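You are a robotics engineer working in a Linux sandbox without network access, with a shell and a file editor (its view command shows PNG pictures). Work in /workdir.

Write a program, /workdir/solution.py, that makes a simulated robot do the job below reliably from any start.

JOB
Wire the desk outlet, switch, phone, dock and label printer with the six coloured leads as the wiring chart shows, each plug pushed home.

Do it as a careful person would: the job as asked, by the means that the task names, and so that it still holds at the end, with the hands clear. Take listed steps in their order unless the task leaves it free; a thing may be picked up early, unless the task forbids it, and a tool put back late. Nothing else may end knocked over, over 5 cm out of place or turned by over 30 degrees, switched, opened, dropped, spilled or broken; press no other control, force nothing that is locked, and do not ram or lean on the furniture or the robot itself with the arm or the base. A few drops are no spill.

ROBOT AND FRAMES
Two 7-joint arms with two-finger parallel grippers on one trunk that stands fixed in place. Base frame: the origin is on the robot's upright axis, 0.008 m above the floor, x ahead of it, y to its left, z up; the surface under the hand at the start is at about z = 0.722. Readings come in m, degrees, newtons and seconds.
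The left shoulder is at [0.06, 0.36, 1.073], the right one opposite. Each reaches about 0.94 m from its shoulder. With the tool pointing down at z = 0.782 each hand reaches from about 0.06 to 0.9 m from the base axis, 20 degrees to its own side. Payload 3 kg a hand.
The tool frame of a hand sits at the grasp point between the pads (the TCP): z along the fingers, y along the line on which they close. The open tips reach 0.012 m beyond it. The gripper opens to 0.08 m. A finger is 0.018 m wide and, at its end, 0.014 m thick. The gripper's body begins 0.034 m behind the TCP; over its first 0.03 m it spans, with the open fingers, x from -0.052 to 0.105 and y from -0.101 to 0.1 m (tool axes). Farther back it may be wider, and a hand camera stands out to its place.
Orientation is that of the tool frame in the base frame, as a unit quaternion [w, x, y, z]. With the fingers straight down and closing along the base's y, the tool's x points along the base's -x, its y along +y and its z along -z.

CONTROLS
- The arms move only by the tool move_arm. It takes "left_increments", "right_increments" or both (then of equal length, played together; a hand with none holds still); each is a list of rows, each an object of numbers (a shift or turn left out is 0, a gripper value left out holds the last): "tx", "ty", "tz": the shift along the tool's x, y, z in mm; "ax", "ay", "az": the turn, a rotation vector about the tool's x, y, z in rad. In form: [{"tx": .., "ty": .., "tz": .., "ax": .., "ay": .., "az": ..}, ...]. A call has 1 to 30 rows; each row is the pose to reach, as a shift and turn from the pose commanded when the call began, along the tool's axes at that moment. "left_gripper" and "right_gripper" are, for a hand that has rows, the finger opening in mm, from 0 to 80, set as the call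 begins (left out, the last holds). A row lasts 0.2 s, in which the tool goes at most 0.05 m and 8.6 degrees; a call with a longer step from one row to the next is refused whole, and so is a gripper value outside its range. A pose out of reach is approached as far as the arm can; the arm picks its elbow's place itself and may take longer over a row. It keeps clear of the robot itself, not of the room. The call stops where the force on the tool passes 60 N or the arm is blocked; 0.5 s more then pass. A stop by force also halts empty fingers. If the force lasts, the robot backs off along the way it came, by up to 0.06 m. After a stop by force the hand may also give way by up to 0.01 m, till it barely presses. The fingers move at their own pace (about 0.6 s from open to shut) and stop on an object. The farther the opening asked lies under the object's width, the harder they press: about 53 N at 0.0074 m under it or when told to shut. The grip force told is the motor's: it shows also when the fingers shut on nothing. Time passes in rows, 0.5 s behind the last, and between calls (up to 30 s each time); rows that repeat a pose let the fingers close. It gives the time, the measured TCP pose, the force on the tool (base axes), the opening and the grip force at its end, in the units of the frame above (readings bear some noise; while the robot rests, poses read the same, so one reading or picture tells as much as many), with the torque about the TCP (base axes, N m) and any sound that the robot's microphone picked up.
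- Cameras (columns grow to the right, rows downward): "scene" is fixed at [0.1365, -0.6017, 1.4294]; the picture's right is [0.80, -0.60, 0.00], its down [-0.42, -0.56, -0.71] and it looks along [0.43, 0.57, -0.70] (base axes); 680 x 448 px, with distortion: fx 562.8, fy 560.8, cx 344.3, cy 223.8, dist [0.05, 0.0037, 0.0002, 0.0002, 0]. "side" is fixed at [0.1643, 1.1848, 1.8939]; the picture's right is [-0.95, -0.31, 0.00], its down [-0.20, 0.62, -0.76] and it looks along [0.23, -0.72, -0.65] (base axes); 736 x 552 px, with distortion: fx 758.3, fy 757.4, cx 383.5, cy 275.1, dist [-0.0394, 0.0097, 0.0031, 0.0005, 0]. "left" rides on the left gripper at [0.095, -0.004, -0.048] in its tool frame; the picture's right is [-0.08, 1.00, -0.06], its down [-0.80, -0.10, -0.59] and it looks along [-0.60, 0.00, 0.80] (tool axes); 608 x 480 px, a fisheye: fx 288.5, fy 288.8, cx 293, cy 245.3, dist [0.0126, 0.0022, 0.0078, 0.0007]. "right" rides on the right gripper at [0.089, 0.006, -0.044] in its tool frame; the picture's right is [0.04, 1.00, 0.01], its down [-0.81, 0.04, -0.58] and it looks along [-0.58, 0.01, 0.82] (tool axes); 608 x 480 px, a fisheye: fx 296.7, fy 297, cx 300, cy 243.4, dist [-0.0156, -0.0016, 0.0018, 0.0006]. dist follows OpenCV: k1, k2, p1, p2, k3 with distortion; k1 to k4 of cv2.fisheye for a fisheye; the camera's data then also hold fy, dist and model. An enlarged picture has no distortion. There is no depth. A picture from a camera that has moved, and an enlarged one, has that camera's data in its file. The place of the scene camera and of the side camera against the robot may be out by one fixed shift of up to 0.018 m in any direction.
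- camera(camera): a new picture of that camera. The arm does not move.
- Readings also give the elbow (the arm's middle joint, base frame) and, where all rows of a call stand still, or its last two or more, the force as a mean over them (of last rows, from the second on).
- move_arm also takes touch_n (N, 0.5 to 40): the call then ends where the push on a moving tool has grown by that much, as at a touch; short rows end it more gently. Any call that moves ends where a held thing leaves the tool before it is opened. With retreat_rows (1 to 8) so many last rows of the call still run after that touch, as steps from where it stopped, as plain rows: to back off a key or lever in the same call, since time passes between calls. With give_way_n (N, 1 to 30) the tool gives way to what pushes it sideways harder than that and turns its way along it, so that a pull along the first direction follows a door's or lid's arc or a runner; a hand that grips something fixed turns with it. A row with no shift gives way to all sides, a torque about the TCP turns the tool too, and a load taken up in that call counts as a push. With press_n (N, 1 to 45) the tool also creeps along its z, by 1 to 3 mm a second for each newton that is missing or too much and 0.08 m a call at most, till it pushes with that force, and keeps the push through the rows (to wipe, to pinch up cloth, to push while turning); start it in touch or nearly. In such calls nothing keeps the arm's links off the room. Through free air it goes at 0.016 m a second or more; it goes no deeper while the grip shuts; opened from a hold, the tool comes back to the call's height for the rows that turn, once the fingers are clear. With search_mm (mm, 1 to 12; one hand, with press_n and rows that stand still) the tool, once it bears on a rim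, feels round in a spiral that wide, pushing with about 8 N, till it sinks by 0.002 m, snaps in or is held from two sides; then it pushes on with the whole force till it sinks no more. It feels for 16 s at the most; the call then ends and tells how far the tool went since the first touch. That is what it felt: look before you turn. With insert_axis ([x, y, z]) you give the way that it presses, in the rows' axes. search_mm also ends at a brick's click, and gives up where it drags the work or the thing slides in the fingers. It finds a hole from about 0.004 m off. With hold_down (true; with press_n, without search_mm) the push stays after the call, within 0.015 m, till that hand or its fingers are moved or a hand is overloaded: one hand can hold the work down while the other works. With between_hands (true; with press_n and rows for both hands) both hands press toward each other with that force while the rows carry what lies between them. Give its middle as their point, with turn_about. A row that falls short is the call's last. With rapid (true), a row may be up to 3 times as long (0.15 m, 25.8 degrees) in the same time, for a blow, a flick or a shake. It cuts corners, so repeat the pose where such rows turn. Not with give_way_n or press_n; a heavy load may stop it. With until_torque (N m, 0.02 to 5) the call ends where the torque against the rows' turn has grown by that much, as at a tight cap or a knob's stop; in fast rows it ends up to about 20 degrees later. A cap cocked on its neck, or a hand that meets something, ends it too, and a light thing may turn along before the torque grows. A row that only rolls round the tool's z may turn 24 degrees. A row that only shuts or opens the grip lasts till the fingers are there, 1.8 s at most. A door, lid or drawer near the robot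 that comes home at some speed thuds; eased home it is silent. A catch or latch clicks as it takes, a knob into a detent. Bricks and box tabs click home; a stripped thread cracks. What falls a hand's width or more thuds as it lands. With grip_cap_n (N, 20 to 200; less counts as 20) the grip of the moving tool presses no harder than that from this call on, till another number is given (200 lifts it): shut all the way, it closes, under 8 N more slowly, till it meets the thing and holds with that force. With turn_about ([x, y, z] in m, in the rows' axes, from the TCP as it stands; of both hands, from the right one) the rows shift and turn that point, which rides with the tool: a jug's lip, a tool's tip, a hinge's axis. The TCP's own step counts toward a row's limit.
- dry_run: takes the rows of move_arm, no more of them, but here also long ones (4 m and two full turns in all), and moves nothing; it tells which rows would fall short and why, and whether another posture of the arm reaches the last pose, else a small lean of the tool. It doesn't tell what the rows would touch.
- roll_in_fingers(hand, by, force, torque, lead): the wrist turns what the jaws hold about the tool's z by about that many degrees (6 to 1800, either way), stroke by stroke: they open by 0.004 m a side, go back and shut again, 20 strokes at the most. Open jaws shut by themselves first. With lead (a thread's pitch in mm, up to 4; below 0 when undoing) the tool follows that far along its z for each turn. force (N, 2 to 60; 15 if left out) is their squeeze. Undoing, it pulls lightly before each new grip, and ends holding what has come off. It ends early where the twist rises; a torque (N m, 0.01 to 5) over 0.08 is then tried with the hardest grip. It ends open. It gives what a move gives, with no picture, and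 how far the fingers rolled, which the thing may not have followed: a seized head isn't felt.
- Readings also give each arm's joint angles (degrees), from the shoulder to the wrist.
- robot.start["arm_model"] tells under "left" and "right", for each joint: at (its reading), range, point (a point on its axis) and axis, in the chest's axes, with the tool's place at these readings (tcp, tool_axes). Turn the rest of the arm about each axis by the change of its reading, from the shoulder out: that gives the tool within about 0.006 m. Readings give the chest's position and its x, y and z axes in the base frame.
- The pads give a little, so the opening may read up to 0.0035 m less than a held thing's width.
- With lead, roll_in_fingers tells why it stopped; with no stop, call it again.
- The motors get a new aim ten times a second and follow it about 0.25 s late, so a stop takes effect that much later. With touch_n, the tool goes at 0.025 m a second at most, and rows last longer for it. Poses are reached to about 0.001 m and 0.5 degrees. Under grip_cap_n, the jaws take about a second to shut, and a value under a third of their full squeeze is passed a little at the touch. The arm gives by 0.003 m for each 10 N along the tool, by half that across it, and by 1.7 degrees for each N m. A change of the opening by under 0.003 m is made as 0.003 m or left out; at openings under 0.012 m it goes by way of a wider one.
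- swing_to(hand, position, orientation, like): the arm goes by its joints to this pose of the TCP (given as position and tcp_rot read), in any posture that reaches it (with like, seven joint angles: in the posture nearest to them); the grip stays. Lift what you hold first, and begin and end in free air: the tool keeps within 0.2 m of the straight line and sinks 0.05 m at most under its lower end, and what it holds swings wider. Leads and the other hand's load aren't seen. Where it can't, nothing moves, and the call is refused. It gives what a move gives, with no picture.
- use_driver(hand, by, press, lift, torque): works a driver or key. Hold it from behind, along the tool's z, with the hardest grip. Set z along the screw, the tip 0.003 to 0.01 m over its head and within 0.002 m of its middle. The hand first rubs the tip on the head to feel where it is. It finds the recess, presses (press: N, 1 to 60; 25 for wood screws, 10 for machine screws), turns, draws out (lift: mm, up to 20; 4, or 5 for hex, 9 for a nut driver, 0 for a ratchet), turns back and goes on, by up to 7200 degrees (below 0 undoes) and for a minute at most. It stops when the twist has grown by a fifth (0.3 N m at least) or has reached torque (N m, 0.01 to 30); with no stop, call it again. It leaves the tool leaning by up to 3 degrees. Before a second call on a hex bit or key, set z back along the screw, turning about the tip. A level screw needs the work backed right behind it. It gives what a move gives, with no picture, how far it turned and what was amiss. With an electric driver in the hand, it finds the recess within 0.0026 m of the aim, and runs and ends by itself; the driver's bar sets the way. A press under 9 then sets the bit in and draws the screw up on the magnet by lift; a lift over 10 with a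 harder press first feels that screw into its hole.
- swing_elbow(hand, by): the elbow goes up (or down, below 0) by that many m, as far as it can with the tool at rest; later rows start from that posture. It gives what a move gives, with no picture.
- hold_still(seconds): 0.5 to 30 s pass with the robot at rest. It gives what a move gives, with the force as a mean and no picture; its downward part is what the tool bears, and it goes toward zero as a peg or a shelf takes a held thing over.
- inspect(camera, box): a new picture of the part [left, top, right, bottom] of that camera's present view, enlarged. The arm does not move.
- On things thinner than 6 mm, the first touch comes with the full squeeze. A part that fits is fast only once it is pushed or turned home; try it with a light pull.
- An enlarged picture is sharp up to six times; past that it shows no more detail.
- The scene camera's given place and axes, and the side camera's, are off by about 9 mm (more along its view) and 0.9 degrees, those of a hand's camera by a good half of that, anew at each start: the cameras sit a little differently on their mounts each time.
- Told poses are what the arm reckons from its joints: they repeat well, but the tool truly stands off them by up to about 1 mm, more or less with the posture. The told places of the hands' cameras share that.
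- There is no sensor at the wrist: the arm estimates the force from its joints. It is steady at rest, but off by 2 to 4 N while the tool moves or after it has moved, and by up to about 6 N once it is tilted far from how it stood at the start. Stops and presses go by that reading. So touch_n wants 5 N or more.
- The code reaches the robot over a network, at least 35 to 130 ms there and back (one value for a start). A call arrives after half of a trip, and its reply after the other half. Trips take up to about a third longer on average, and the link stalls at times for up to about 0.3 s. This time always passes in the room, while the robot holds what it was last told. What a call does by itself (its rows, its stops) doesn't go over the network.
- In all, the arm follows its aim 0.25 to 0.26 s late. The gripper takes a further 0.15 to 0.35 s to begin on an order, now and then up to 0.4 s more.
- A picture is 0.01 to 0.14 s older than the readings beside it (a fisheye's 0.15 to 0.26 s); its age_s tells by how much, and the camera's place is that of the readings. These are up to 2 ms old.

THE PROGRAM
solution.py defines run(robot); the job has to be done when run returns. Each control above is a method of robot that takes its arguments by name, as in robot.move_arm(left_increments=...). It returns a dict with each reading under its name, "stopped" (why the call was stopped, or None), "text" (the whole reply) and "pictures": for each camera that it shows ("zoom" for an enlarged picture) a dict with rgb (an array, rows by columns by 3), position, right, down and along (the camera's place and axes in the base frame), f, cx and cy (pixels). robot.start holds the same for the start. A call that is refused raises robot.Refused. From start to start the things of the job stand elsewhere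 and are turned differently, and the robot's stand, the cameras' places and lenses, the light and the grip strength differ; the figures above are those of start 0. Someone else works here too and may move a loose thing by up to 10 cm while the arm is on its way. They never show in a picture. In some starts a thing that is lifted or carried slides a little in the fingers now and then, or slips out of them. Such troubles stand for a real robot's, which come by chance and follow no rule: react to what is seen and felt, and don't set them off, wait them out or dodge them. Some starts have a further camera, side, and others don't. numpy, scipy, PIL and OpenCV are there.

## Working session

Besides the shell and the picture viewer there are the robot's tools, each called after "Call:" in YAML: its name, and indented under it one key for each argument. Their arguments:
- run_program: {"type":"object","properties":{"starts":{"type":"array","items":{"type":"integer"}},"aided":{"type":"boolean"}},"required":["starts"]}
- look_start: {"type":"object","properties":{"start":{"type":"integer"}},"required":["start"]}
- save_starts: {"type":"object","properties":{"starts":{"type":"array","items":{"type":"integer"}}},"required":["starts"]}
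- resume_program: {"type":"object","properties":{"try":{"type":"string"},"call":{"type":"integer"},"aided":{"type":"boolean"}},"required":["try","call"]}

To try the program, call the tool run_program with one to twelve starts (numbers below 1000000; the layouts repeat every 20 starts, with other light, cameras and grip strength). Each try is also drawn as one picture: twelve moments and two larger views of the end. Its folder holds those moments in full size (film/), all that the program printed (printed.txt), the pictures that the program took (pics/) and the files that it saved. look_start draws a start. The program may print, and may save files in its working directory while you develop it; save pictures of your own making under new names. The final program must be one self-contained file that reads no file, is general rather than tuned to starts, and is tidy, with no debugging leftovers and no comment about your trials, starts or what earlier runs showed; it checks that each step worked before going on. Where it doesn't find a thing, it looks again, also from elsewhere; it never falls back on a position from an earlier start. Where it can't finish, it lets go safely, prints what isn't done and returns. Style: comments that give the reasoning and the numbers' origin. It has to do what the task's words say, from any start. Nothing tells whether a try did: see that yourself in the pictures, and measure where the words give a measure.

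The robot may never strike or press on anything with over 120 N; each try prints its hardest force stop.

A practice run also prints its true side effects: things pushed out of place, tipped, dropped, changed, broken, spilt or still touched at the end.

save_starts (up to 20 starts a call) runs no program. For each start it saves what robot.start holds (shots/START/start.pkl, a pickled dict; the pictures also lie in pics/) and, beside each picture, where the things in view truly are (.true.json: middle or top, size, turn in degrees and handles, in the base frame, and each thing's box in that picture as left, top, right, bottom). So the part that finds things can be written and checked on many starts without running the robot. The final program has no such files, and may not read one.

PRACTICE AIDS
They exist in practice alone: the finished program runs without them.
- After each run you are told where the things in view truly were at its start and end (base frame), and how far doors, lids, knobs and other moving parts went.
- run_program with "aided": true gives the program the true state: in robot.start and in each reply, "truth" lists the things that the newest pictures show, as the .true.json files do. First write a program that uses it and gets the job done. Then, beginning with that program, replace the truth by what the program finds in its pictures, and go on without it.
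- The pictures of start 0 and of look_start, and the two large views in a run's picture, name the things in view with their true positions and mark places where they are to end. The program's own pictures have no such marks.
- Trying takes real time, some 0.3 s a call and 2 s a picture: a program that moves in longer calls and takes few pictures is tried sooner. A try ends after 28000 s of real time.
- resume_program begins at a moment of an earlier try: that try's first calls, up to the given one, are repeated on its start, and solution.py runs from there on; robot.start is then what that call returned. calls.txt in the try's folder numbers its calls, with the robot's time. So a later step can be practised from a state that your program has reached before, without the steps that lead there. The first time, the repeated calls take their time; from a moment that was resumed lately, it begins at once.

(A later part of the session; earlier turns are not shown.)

View /workdir/v/b.png

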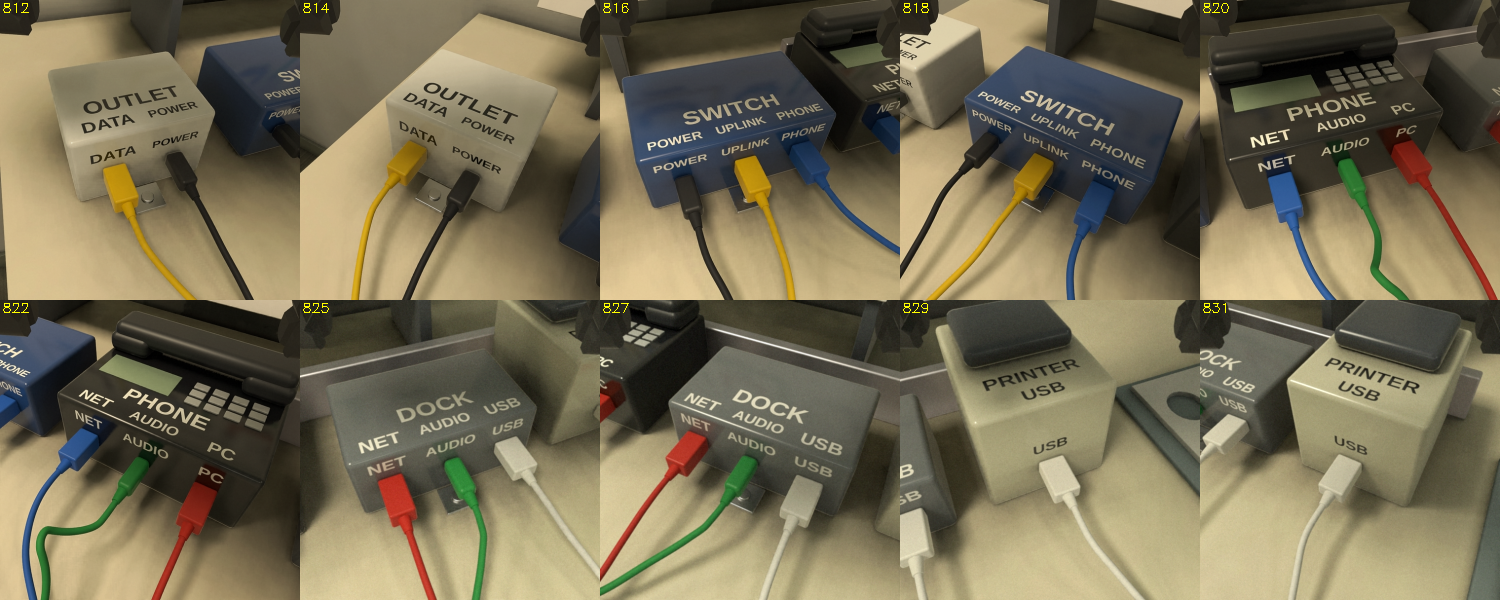

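View /workdir/v/a.png

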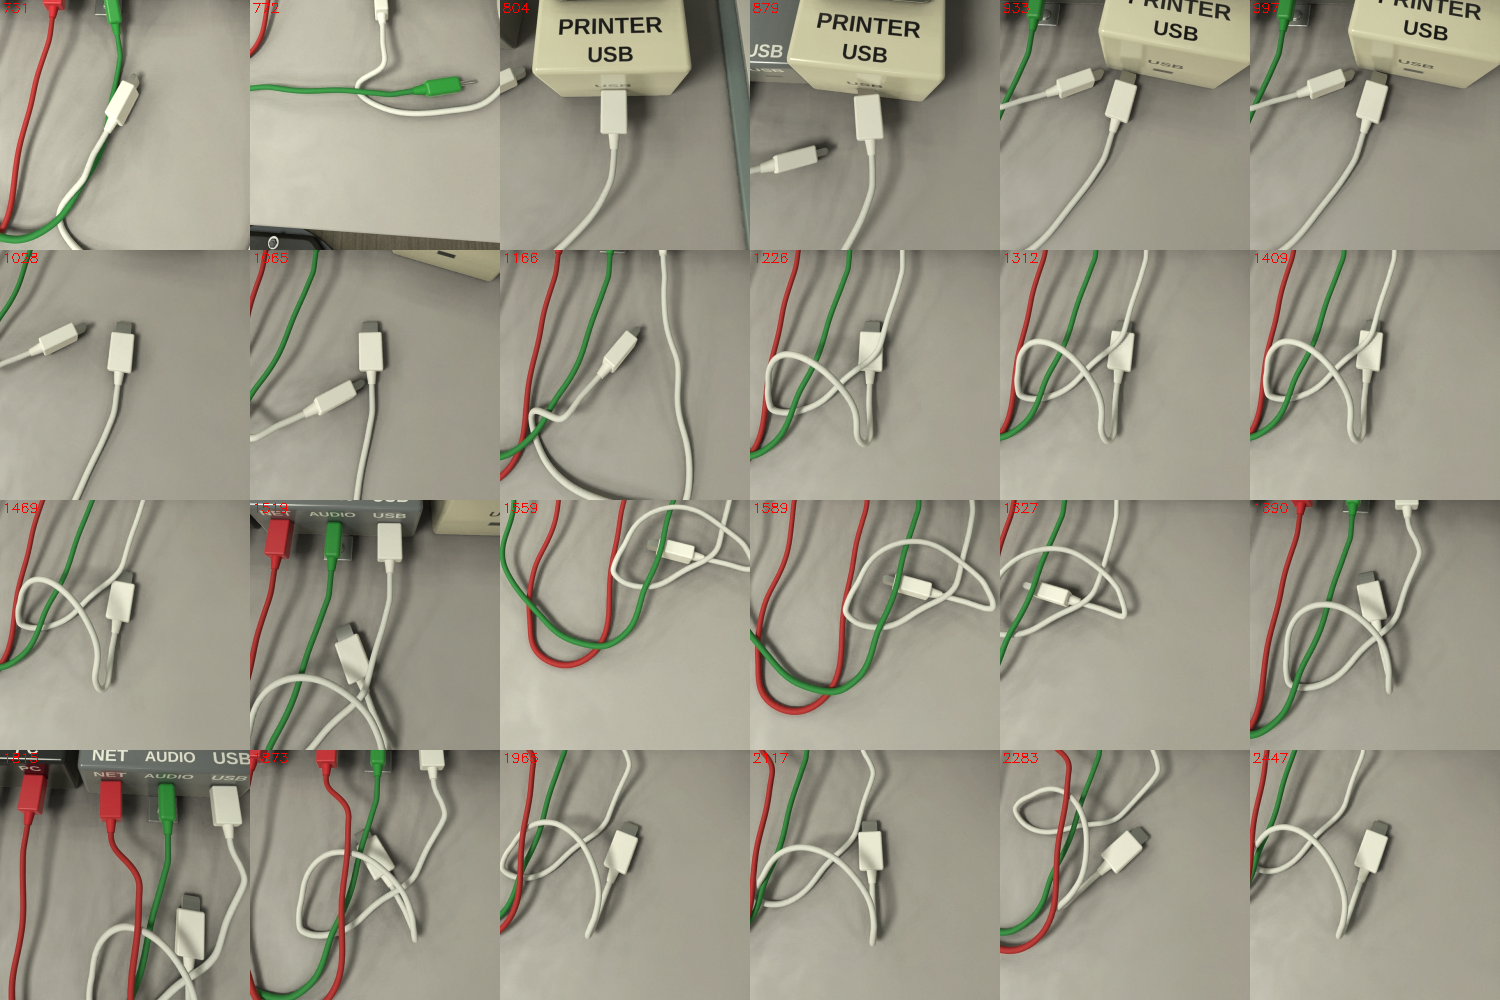

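```bash
cd /workdir && cmp solution.py dev/final_043.py && echo same && wc -l solution.py && ls | head -50 && python3 dev/lint.py 2>&1 | tail
```

```text
same
1822 solution.py
dev
pics
runs
shots
solution.py
src
start0
v
unused top ['run']
unread attrs set()
undefined in persist {'trouble'}
```

Call:
run_program:
  starts: [314,316,318,319,309,312,300,317]

```text
start 314: the program ran to its end; ended at 1431 s after 687 calls; force stops 0; side effects: none; picture: runs/044_start314/film.png
truly, at the start (base frame, m): yellow lead middle [0.471, 0.12, 0.74]; yellow plug middle [0.53, 0.201, 0.743], turned -81.0 degrees; yellow plug middle [0.6, 0.136, 0.743], turned -79.0 degrees; black lead middle [0.425, 0.291, 0.739]; black plug middle [0.529, 0.342, 0.742], turned -77.0 degrees; black plug middle [0.533, 0.258, 0.742], turned -99.0 degrees; blue lead middle [0.474, -0.104, 0.74]; blue plug middle [0.567, -0.071, 0.743], turned -87.0 degrees; blue plug middle [0.592, -0.113, 0.743], turned -90.0 degrees; green lead middle [0.484, 0.008, 0.739]; green plug middle [0.556, 0.11, 0.742], turned -55.0 degrees; green plug middle [0.611, -0.06, 0.742], turned -106.0 degrees; red lead middle [0.378, -0.244, 0.737]; red plug middle [0.491, -0.222, 0.743], turned -95.0 degrees; red plug middle [0.475, -0.311, 0.743], turned -114.0 degrees; white lead middle [0.499, -0.22, 0.739]
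truly, at the end (base frame, m): yellow lead middle [0.561, 0.225, 0.75]; yellow plug middle [0.661, 0.319, 0.765], turned -90.0 degrees; yellow plug middle [0.663, 0.143, 0.765], turned -90.0 degrees; black lead middle [0.554, 0.226, 0.751]; black plug middle [0.66, 0.278, 0.765], turned -90.0 degrees; black plug middle [0.661, 0.185, 0.765], turned -90.0 degrees; blue lead middle [0.559, 0.072, 0.75]; blue plug middle [0.663, 0.102, 0.765], turned -90.0 degrees; blue plug middle [0.667, 0.038, 0.765], turned -90.0 degrees; green lead middle [0.566, -0.094, 0.751]; green plug middle [0.667, -0.006, 0.765], turned -90.0 degrees; green plug middle [0.665, -0.191, 0.765], turned -90.0 degrees; red lead middle [0.558, -0.103, 0.75]; red plug middle [0.666, -0.049, 0.765], turned -92.0 degrees; red plug middle [0.664, -0.152, 0.765], turned -90.0 degrees; white lead middle [0.576, -0.225, 0.751]
All twelve plugs are home.

start 316: the program ran to its end; ended at 1770 s after 797 calls; force stops 0; side effects: none; picture: runs/044_start316/film.png
truly, at the start (base frame, m): yellow lead middle [0.593, 0.038, 0.727]; yellow plug middle [0.679, -0.002, 0.731], turned -136.0 degrees; yellow plug middle [0.678, -0.055, 0.731], turned -128.0 degrees; black lead middle [0.618, 0.129, 0.727]; black plug middle [0.738, 0.124, 0.73], turned -105.0 degrees; black plug middle [0.703, 0.103, 0.73], turned -68.0 degrees; blue lead middle [0.529, -0.213, 0.73]; blue plug middle [0.66, -0.222, 0.731], turned -72.0 degrees; blue plug middle [0.581, -0.22, 0.731], turned -49.0 degrees; green lead middle [0.526, -0.092, 0.727]; green plug middle [0.615, -0.093, 0.729], turned -122.0 degrees; green plug middle [0.644, -0.143, 0.729], turned -104.0 degrees; red lead middle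 [0.455, -0.523, 0.727]; red plug middle [0.549, -0.488, 0.731], turned -67.0 degrees; red plug middle [0.572, -0.541, 0.731], turned -92.0 degrees; white lead middle [0.506, -0.304, 0.727]
truly, at the end (base frame, m): yellow lead middle [0.675, 0.036, 0.739]; yellow plug middle [0.795, 0.097, 0.753], turned -104.0 degrees; yellow plug middle [0.752, -0.073, 0.753], turned -104.0 degrees; black lead middle [0.671, 0.028, 0.737]; black plug middle [0.783, 0.057, 0.753], turned -104.0 degrees; black plug middle [0.76, -0.032, 0.752], turned -105.0 degrees; blue lead middle [0.645, -0.145, 0.755]; blue plug middle [0.741, -0.115, 0.753], turned -102.0 degrees; blue plug middle [0.727, -0.186, 0.753], turned 76.0 degrees; green lead middle [0.628, -0.256, 0.738]; green plug middle [0.717, -0.229, 0.753], turned -104.0 degrees; green plug middle [0.671, -0.399, 0.753], turned -104.0 degrees; red lead middle [0.625, -0.248, 0.743]; red plug middle [0.706, -0.272, 0.753], turned -104.0 degrees; red plug middle [0.68, -0.359, 0.753], turned -106.0 degrees; white lead middle [0.577, -0.443, 0.742]
All twelve plugs are home.

start 318: the program ran to its end; ended at 1420 s after 669 calls; force stops 0; side effects: none; picture: runs/044_start318/film.png
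truly, at the start (base frame, m): yellow lead middle [0.437, 0.252, 0.737]; yellow plug middle [0.539, 0.299, 0.741], turned -72.0 degrees; yellow plug middle [0.549, 0.231, 0.741], turned -100.0 degrees; black lead middle [0.333, 0.364, 0.737]; black plug middle [0.434, 0.373, 0.74], turned -108.0 degrees; black plug middle [0.443, 0.326, 0.74], turned -97.0 degrees; blue lead middle [0.438, -0.104, 0.737]; blue plug middle [0.475, -0.011, 0.741], turned -50.0 degrees; blue plug middle [0.569, -0.066, 0.741], turned -66.0 degrees; green lead middle [0.418, 0.117, 0.737]; green plug middle [0.516, 0.183, 0.74], turned -57.0 degrees; green plug middle [0.533, 0.09, 0.74], turned -92.0 degrees; red lead middle [0.419, -0.311, 0.737]; red plug middle [0.464, -0.232, 0.741], turned -61.0 degrees; red plug middle [0.54, -0.254, 0.741], turned -55.0 degrees; white lead middle [0.412, -0.216, 0.737]
truly, at the end (base frame, m): yellow lead middle [0.465, 0.281, 0.749]; yellow plug middle [0.56, 0.379, 0.763], turned -86.0 degrees; yellow plug middle [0.573, 0.203, 0.763], turned -86.0 degrees; black lead middle [0.459, 0.284, 0.749]; black plug middle [0.561, 0.336, 0.763], turned -86.0 degrees; black plug middle [0.568, 0.245, 0.763], turned -86.0 degrees; blue lead middle [0.474, 0.109, 0.749]; blue plug middle [0.577, 0.16, 0.763], turned -86.0 degrees; blue plug middle [0.586, 0.071, 0.763], turned -86.0 degrees; green lead middle [0.49, -0.057, 0.749]; green plug middle [0.589, 0.027, 0.763], turned -85.0 degrees; green plug middle [0.599, -0.131, 0.763], turned -86.0 degrees; red lead middle [0.488, -0.058, 0.749]; red plug middle [0.592, -0.017, 0.763], turned -86.0 degrees; red plug middle [0.595, -0.09, 0.763], turned -86.0 degrees; white lead middle [0.497, -0.215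, 0.749]
All twelve plugs are home.

start 319: the program ran to its end; ended at 1715 s after 786 calls; force stops 0; side effects: none; picture: runs/044_start319/film.png
truly, at the start (base frame, m): yellow lead middle [0.499, 0.262, 0.727]; yellow plug middle [0.608, 0.275, 0.729], turned -102.0 degrees; yellow plug middle [0.604, 0.25, 0.729], turned -85.0 degrees; black lead middle [0.437, 0.255, 0.726]; black plug middle [0.483, 0.341, 0.728], turned -87.0 degrees; black plug middle [0.574, 0.222, 0.728], turned -52.0 degrees; blue lead middle [0.577, 0.04, 0.726]; blue plug middle [0.689, 0.096, 0.729], turned -87.0 degrees; blue plug middle [0.681, 0.011, 0.729], turned -74.0 degrees; green lead middle [0.512, 0.095, 0.725]; green plug middle [0.603, 0.18, 0.728], turned -72.0 degrees; green plug middle [0.629, 0.021, 0.728], turned -114.0 degrees; red lead middle [0.491, -0.141, 0.724]; red plug middle [0.6, -0.102, 0.729], turned -82.0 degrees; red plug middle [0.594, -0.197, 0.729], turned -125.0 degrees; white lead middle [0.58, -0.118, 0.726]
truly, at the end (base frame, m): yellow lead middle [0.571, 0.308, 0.74]; yellow plug middle [0.647, 0.424, 0.752], turned -77.0 degrees; yellow plug middle [0.687, 0.252, 0.751], turned -77.0 degrees; black lead middle [0.584, 0.362, 0.741]; black plug middle [0.655, 0.382, 0.752], turned -77.0 degrees; black plug middle [0.676, 0.293, 0.752], turned -77.0 degrees; blue lead middle [0.644, 0.106, 0.743]; blue plug middle [0.697, 0.21, 0.752], turned -77.0 degrees; blue plug middle [0.716, 0.137, 0.751], turned -76.0 degrees; green lead middle [0.643, -0.001, 0.738]; green plug middle [0.727, 0.094, 0.751], turned -77.0 degrees; green plug middle [0.763, -0.074, 0.752], turned -77.0 degrees; red lead middle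 [0.641, 0.002, 0.738]; red plug middle [0.736, 0.051, 0.751], turned -77.0 degrees; red plug middle [0.753, -0.035, 0.751], turned -77.0 degrees; white lead middle [0.683, -0.161, 0.736]
All twelve plugs are home.

start 309: the program ran to its end; ended at 1999 s after 910 calls; force stops 0; side effects: none; picture: runs/044_start309/film.png
truly, at the start (base frame, m): yellow lead middle [0.367, 0.246, 0.724]; yellow plug middle [0.456, 0.257, 0.727], turned -117.0 degrees; yellow plug middle [0.491, 0.221, 0.727], turned -94.0 degrees; black lead middle [0.389, 0.368, 0.723]; black plug middle [0.507, 0.349, 0.726], turned -112.0 degrees; black plug middle [0.469, 0.3, 0.726], turned -102.0 degrees; blue lead middle [0.431, -0.013, 0.724]; blue plug middle [0.545, 0.033, 0.727], turned -81.0 degrees; blue plug middle [0.534, -0.029, 0.728], turned -76.0 degrees; green lead middle [0.394, 0.105, 0.723]; green plug middle [0.488, 0.131, 0.726], turned -100.0 degrees; green plug middle [0.514, 0.105, 0.726], turned -75.0 degrees; red lead middle [0.396, -0.213, 0.724]; red plug middle [0.471, -0.182, 0.727], turned -128.0 degrees; red plug middle [0.519, -0.203, 0.727], turned -73.0 degrees; white lead middle [0.427, -0.085, 0.724]
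truly, at the end (base frame, m): yellow lead middle [0.476, 0.309, 0.738]; yellow plug middle [0.574, 0.405, 0.75], turned -87.0 degrees; yellow plug middle [0.583, 0.229, 0.75], turned -87.0 degrees; black lead middle [0.47, 0.318, 0.735]; black plug middle [0.574, 0.362, 0.75], turned -87.0 degrees; black plug middle [0.579, 0.272, 0.75], turned -87.0 degrees; blue lead middle [0.536, 0.068, 0.739]; blue plug middle [0.585, 0.184, 0.75], turned -85.0 degrees; blue plug middle [0.591, 0.089, 0.75], turned -85.0 degrees; green lead middle [0.494, -0.041, 0.735]; green plug middle [0.594, 0.045, 0.75], turned -87.0 degrees; green plug middle [0.6, -0.106, 0.75], turned -87.0 degrees; red lead middle [0.532, -0.078, 0.741]; red plug middle [0.596, -0.002, 0.75], turned -85.0 degrees; red plug middle [0.598, -0.065, 0.75], turned -86.0 degrees; white lead middle [0.521, -0.164, 0.735]
All twelve plugs are home.

start 312: the program ran to its end; ended at 2309 s after 1054 calls; force stops 1, the hardest at 60 N; side effects: none; picture: runs/044_start312/film.png
truly, at the start (base frame, m): yellow lead middle [0.432, 0.016, 0.737]; yellow plug middle [0.536, 0.09, 0.741], turned -63.0 degrees; yellow plug middle [0.52, 0.023, 0.741], turned -39.0 degrees; black lead middle [0.501, 0.219, 0.739]; black plug middle [0.622, 0.23, 0.741], turned -106.0 degrees; black plug middle [0.567, 0.228, 0.74], turned -33.0 degrees; blue lead middle [0.541, -0.13, 0.737]; blue plug middle [0.636, -0.069, 0.741], turned -70.0 degrees; blue plug middle [0.636, -0.09, 0.741], turned -54.0 degrees; green lead middle [0.524, -0.06, 0.737]; green plug middle [0.605, 0.02, 0.739], turned -60.0 degrees; green plug middle [0.634, -0.032, 0.739], turned -60.0 degrees; red lead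 middle [0.5, -0.347, 0.737]; red plug middle [0.61, -0.327, 0.741], turned -90.0 degrees; red plug middle [0.607, -0.367, 0.741], turned -88.0 degrees; white lead middle [0.521, -0.232, 0.737]
truly, at the end (base frame, m): yellow lead middle [0.582, 0.169, 0.75]; yellow plug middle [0.679, 0.264, 0.762], turned -85.0 degrees; yellow plug middle [0.688, 0.089, 0.762], turned -88.0 degrees; black lead middle [0.577, 0.17, 0.747]; black plug middle [0.679, 0.223, 0.762], turned -87.0 degrees; black plug middle [0.684, 0.13, 0.762], turned -87.0 degrees; blue lead middle [0.589, -0.014, 0.748]; blue plug middle [0.69, 0.048, 0.762], turned -87.0 degrees; blue plug middle [0.7, -0.059, 0.762], turned -87.0 degrees; green lead middle [0.6, -0.182, 0.748]; green plug middle [0.703, -0.102, 0.762], turned -87.0 degrees; green plug middle [0.705, -0.245, 0.762], turned -87.0 degrees; red lead middle [0.596, -0.182, 0.748]; red plug middle [0.705, -0.144, 0.762], turned -87.0 degrees; red plug middle [0.702, -0.206, 0.762], turned -87.0 degrees; white lead middle [0.604, -0.334, 0.749]
All twelve plugs are home.

start 300: the program ran to its end; ended at 1925 s after 904 calls; force stops 0; side effects: none; picture: runs/044_start300/film.png
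truly, at the start (base frame, m): yellow lead middle [0.458, 0.127, 0.725]; yellow plug middle [0.544, 0.186, 0.729], turned -74.0 degrees; yellow plug middle [0.578, 0.142, 0.729], turned -71.0 degrees; black lead middle [0.367, 0.245, 0.719]; black plug middle [0.445, 0.298, 0.728], turned -82.0 degrees; black plug middle [0.492, 0.255, 0.728], turned -78.0 degrees; blue lead middle [0.459, -0.116, 0.725]; blue plug middle [0.563, -0.064, 0.729], turned -79.0 degrees; blue plug middle [0.574, -0.157, 0.729], turned -96.0 degrees; green lead middle [0.462, 0.035, 0.725]; green plug middle [0.572, 0.023, 0.727], turned -128.0 degrees; green plug middle [0.561, -0.016, 0.727], turned -98.0 degrees; red lead middle [0.335, -0.259, 0.726]; red plug middle [0.452, -0.224, 0.729], turned -96.0 degrees; red plug middle [0.429, -0.344, 0.729], turned -113.0 degrees; white lead middle [0.421, -0.236, 0.725]
truly, at the end (base frame, m): yellow lead middle [0.552, 0.179, 0.736]; yellow plug middle [0.668, 0.249, 0.751], turned -100.0 degrees; yellow plug middle [0.638, 0.075, 0.751], turned -100.0 degrees; black lead middle [0.546, 0.179, 0.737]; black plug middle [0.659, 0.207, 0.751], turned -100.0 degrees; black plug middle [0.643, 0.118, 0.751], turned -100.0 degrees; blue lead middle [0.519, 0.014, 0.736]; blue plug middle [0.63, 0.033, 0.751], turned -100.0 degrees; blue plug middle [0.622, -0.031, 0.752], turned -100.0 degrees; green lead middle [0.507, -0.139, 0.739]; green plug middle [0.614, -0.075, 0.751], turned -100.0 degrees; green plug middle [0.581, -0.255, 0.751], turned -100.0 degrees; red lead middle [0.498, -0.144, 0.734]; red plug middle [0.606, -0.119, 0.751], turned -101.0 degrees; red plug middle [0.588, -0.214, 0.751], turned -99.0 degrees; white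 lead middle [0.493, -0.285, 0.744]
All twelve plugs are home.

start 317: the program ran to its end; ended at 1621 s after 738 calls; force stops 0; side effects: none; picture: runs/044_start317/film.png
truly, at the start (base frame, m): yellow lead middle [0.406, 0.331, 0.73]; yellow plug middle [0.459, 0.265, 0.729], turned -150.0 degrees; yellow plug middle [0.519, 0.288, 0.73], turned -119.0 degrees; black lead middle [0.402, 0.373, 0.726]; black plug middle [0.503, 0.361, 0.728], turned -112.0 degrees; black plug middle [0.508, 0.34, 0.728], turned -94.0 degrees; blue lead middle [0.439, 0.03, 0.726]; blue plug middle [0.526, 0.097, 0.729], turned -74.0 degrees; blue plug middle [0.561, 0.027, 0.729], turned -77.0 degrees; green lead middle [0.497, 0.18, 0.727]; green plug middle [0.606, 0.208, 0.728], turned -90.0 degrees; green plug middle [0.605, 0.148, 0.728], turned -90.0 degrees; red lead middle [0.451, -0.258, 0.726]; red plug middle [0.552, -0.18, 0.729], turned -62.0 degrees; red plug middle [0.534, -0.242, 0.729], turned -27.0 degrees; white lead middle [0.444, -0.052, 0.727]
truly, at the end (base frame, m): yellow lead middle [0.563, 0.359, 0.748]; yellow plug middle [0.627, 0.432, 0.751], turned -86.0 degrees; yellow plug middle [0.638, 0.256, 0.751], turned -87.0 degrees; black lead middle [0.525, 0.341, 0.735]; black plug middle [0.628, 0.39, 0.751], turned -86.0 degrees; black plug middle [0.634, 0.298, 0.75], turned -87.0 degrees; blue lead middle [0.539, 0.162, 0.737]; blue plug middle [0.641, 0.215, 0.751], turned -86.0 degrees; blue plug middle [0.651, 0.122, 0.751], turned -86.0 degrees; green lead middle [0.56, -0.026, 0.737]; green plug middle [0.654, 0.079, 0.751], turned -86.0 degrees; green plug middle [0.659, -0.078, 0.751], turned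 -86.0 degrees; red lead middle [0.549, -0.004, 0.738]; red plug middle [0.656, 0.037, 0.751], turned -87.0 degrees; red plug middle [0.656, -0.038, 0.751], turned -86.0 degrees; white lead middle [0.563, -0.156, 0.737]
All twelve plugs are home.
```

```bash
cd /workdir && cat dev/zs.py && for s in 314 316 318 319 309 312 300 317; do echo == $s; ls runs/044_start$s/pics/*.png | tail -8 | xargs -n1 basename | tr '\n' ' '; echo; done; ls runs/044_start316
```

```text
import sys,glob,cv2,numpy as np,os
run,lo,hi,cols,size=sys.argv[1],*map(int,sys.argv[2:6]); stride=int(sys.argv[6]) if len(sys.argv)>6 else 1
fs=sorted((int(os.path.basename(f).split('_')[0]),f) for f in glob.glob(f'/workdir/runs/{run}/pics/*.png'))
ims=[]
for n,f in [x for x in fs if lo<=x[0]<=hi][::stride]:
    im=cv2.resize(cv2.imread(f),(size,size),interpolation=cv2.INTER_AREA)[::-1,::-1].copy()
    im=np.clip(im*(210/max(np.percentile(im,98),1)),0,255).astype(np.uint8)
    cv2.putText(im,str(n),(2,12),0,0.45,(0,255,255),1); ims.append(im)
while len(ims)%cols: ims.append(0*ims[0])
cv2.imwrite('/workdir/v/a.png',np.vstack([np.hstack(ims[i:i+cols]) for i in range(0,len(ims),cols)]))
== 314
732_zoom.png 734_zoom.png 737_zoom.png 739_zoom.png 741_zoom.png 743_zoom.png 745_zoom.png 747_zoom.png 
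== 316
847_zoom.png 849_zoom.png 851_zoom.png 853_zoom.png 855_zoom.png 857_zoom.png 859_zoom.png 861_zoom.png 
== 318
713_zoom.png 715_zoom.png 717_zoom.png 719_zoom.png 722_zoom.png 724_zoom.png 726_zoom.png 729_zoom.png 
== 319
836_zoom.png 838_zoom.png 840_zoom.png 842_zoom.png 845_zoom.png 847_zoom.png 849_zoom.png 851_zoom.png 
== 309
962_zoom.png 964_zoom.png 966_zoom.png 968_zoom.png 971_zoom.png 973_zoom.png 975_zoom.png 977_zoom.png 
== 312
970_zoom.png 984_zoom.png 986_zoom.png 988_zoom.png 991_zoom.png 994_zoom.png 997_zoom.png 999_zoom.png 
== 300
955_zoom.png 957_zoom.png 960_zoom.png 962_zoom.png 964_zoom.png 966_zoom.png 968_zoom.png 970_zoom.png 
== 317
786_zoom.png 788_zoom.png 790_zoom.png 792_zoom.png 795_zoom.png 797_zoom.png 799_zoom.png 801_zoom.png 
calls.txt
film
film.png
pics
printed.txt
solution.py
```

View /workdir/runs/044_start316/film.png

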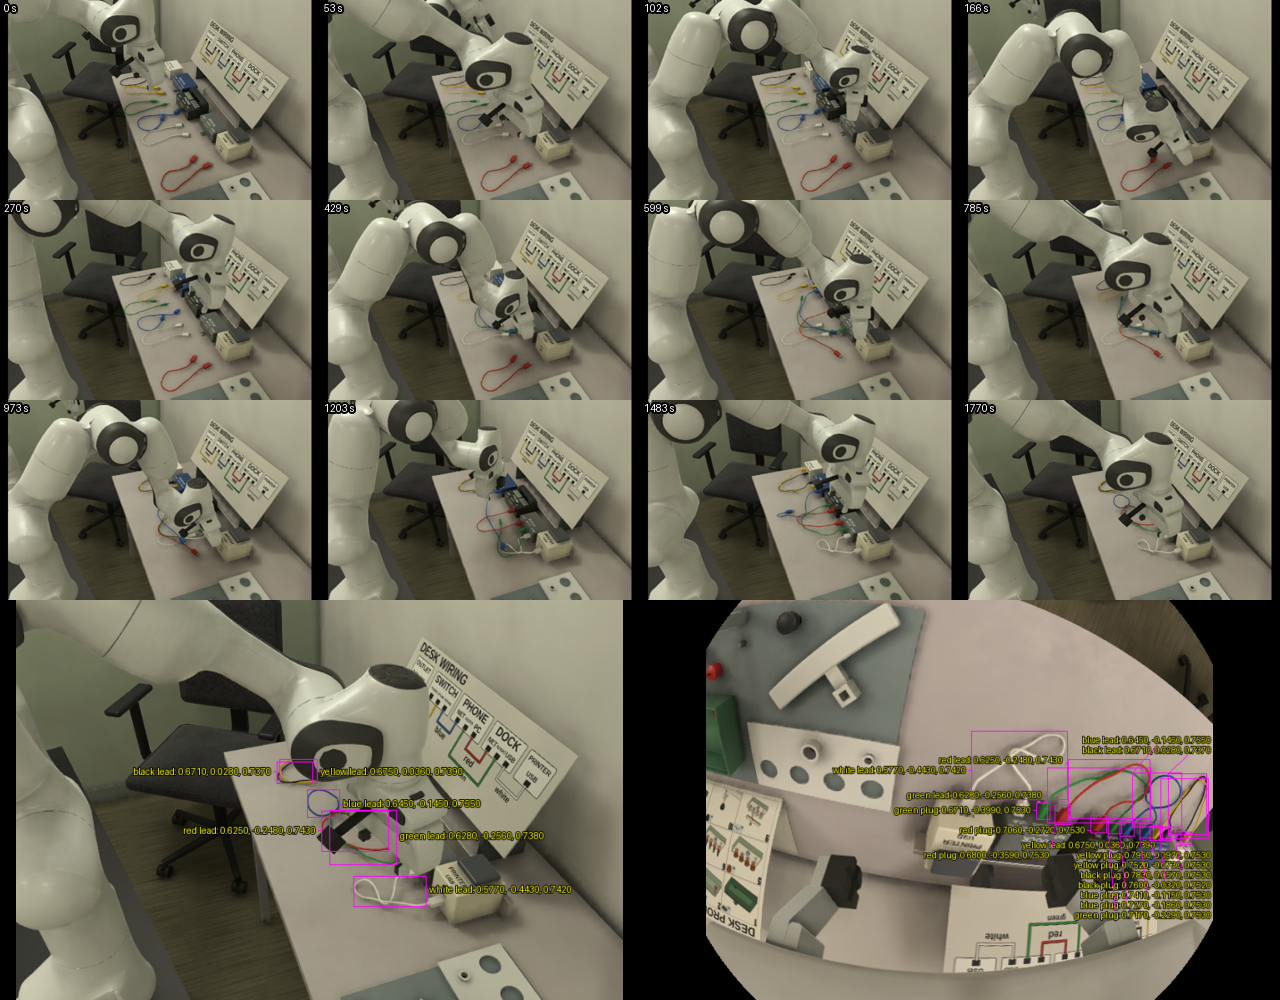

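```bash
cd /workdir && python3 dev/zs.py 044_start316 820 870 5 256 2>&1 | tail -3; cat runs/044_start316/printed.txt | tail
```

```text
All twelve plugs are home.
```

View /workdir/v/a.png

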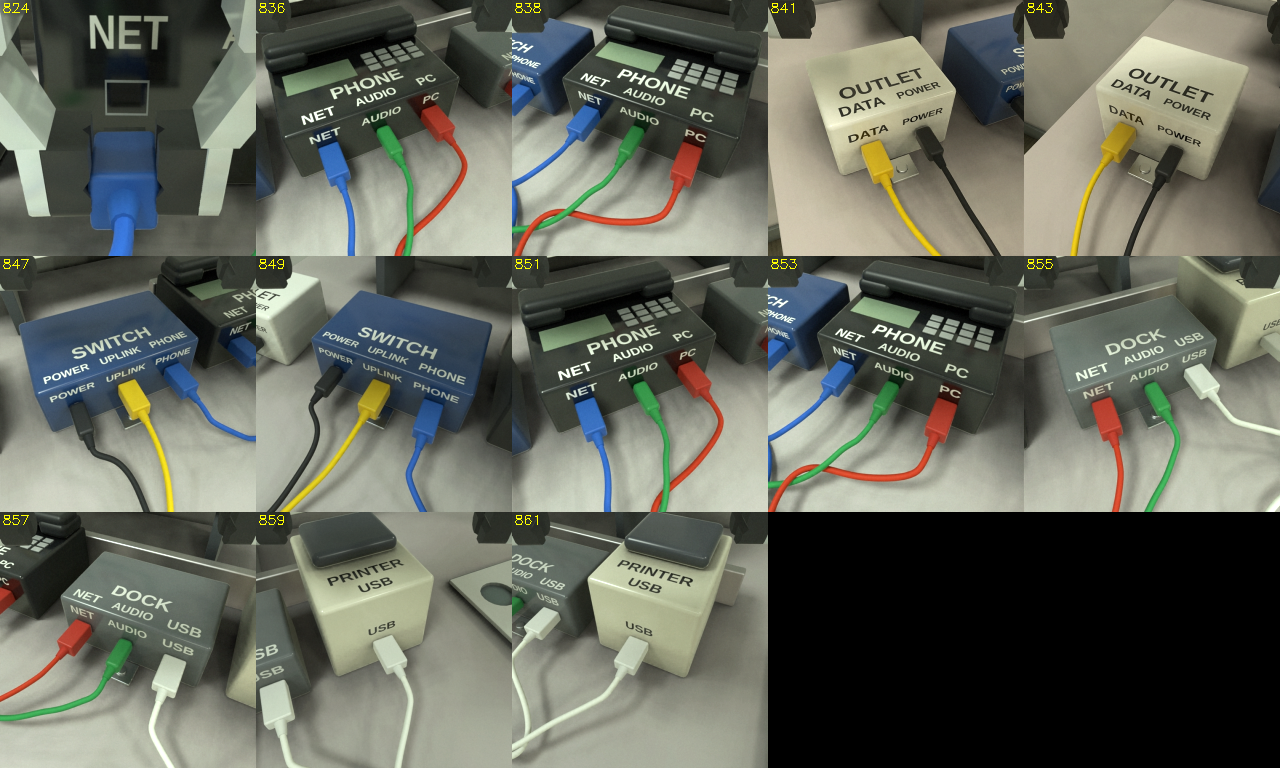

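```bash
cd /workdir && sed -n 745,775p runs/044_start316/calls.txt | cut -c1-220; grep -n -i "snap\|heard" solution.py | head -20; ls runs | tr '\n' ' '
```

```text
745 1659.6 s move_arm
746 1659.7 s inspect
747 1662.5 s move_arm
748 1662.7 s inspect
749 1665.5 s move_arm
750 1665.6 s inspect
751 1670.8 s move_arm
752 1675.4 s move_arm
753 1675.5 s inspect
754 1678.8 s move_arm
755 1680.4 s move_arm
756 1685.4 s move_arm
757 1690.4 s move_arm
758 1693.6 s move_arm
759 1693.7 s inspect
760 1696.5 s move_arm
761 1698.1 s move_arm
762 1699.7 s move_arm
763 1704.7 s move_arm
764 1705.5 s move_arm
765 1708.9 s move_arm
766 1709.7 s move_arm
767 1711.7 s move_arm
768 1714.1 s move_arm
769 1716.8 s move_arm
770 1718.8 s move_arm
771 1718.9 s inspect
772 1721.5 s move_arm
773 1721.6 s inspect
774 1725.2 s move_arm
775 1729.4 s move_arm
216:        self.snaps = 0
281:        self.snaps += any(line.startswith("heard") and "snap" in line for line in text.splitlines())
1622:        nose, snaps = SHAPES[LEADS[self.colours[end]]].nose * self.scale * MM, hand.snaps
1649:            # A plug that was in its socket already may not snap again, but its gap is known well.
1650:            if hand.snaps > snaps or end in self.gaps and gap() < 0.6 * MM:
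1653:        # The snap comes up to 1.6 mm before the end.
1655:        return hand.snaps > snaps or gap() < nose / 2
002_start0 003_start0 004_start0 005_start0 006_start0 007_start0 008_start0 009_start0 009_start1 009_start2 009_start3 010_start10 010_start11 010_start4 010_start5 010_start6 010_start7 010_start8 010_start9 011_start0 011_start1 011_start7 012_start12 012_start13 012_start14 012_start15 012_start16 012_start17 012_start18 012_start19 013_start19 014_start19 015_start12 016_start18 017_start20 017_start21 017_start22 017_start23 017_start24 017_start25 017_start26 017_start27 017_start28 017_start33 017_start35 017_start36 018_start23 019_start23 020_start28 021_start43 021_start44 021_start45 021_start47 021_start49 021_start50 021_start51 021_start52 022_start49 023_start54 023_start56 023_start57 023_start58 023_start59 023_start65 023_start69 023_start72 024_start28 025_start100 025_start101 025_start102 025_start104 025_start106 025_start108 025_start113 025_start115 026_start103 026_start105 026_start107 026_start109 026_start112 026_start117 026_start118 026_start119 027_start105 028_start105 029_start105 030_start110 030_start111 030_start114 030_start116 030_start122 030_start125 030_start129 030_start138 031_start200 031_start201 031_start203 031_start205 031_start207 031_start212 031_start213 031_start219 032_start200 033_start200 034_start200 035_start220 035_start223 035_start224 035_start229 035_start232 035_start236 035_start237 035_start238 036_start237 037_start237 038_start237 039_start237 040_start237 041_start237 042_start240 042_start242 042_start243 042_start245 042_start249 042_start252 042_start255 042_start257 043_start301 043_start304 043_start306 043_start307 043_start308 043_start310 043_start311 043_start313 044_start300 044_start309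 044_start312 044_start314 044_start316 044_start317 044_start318 044_start319 
```

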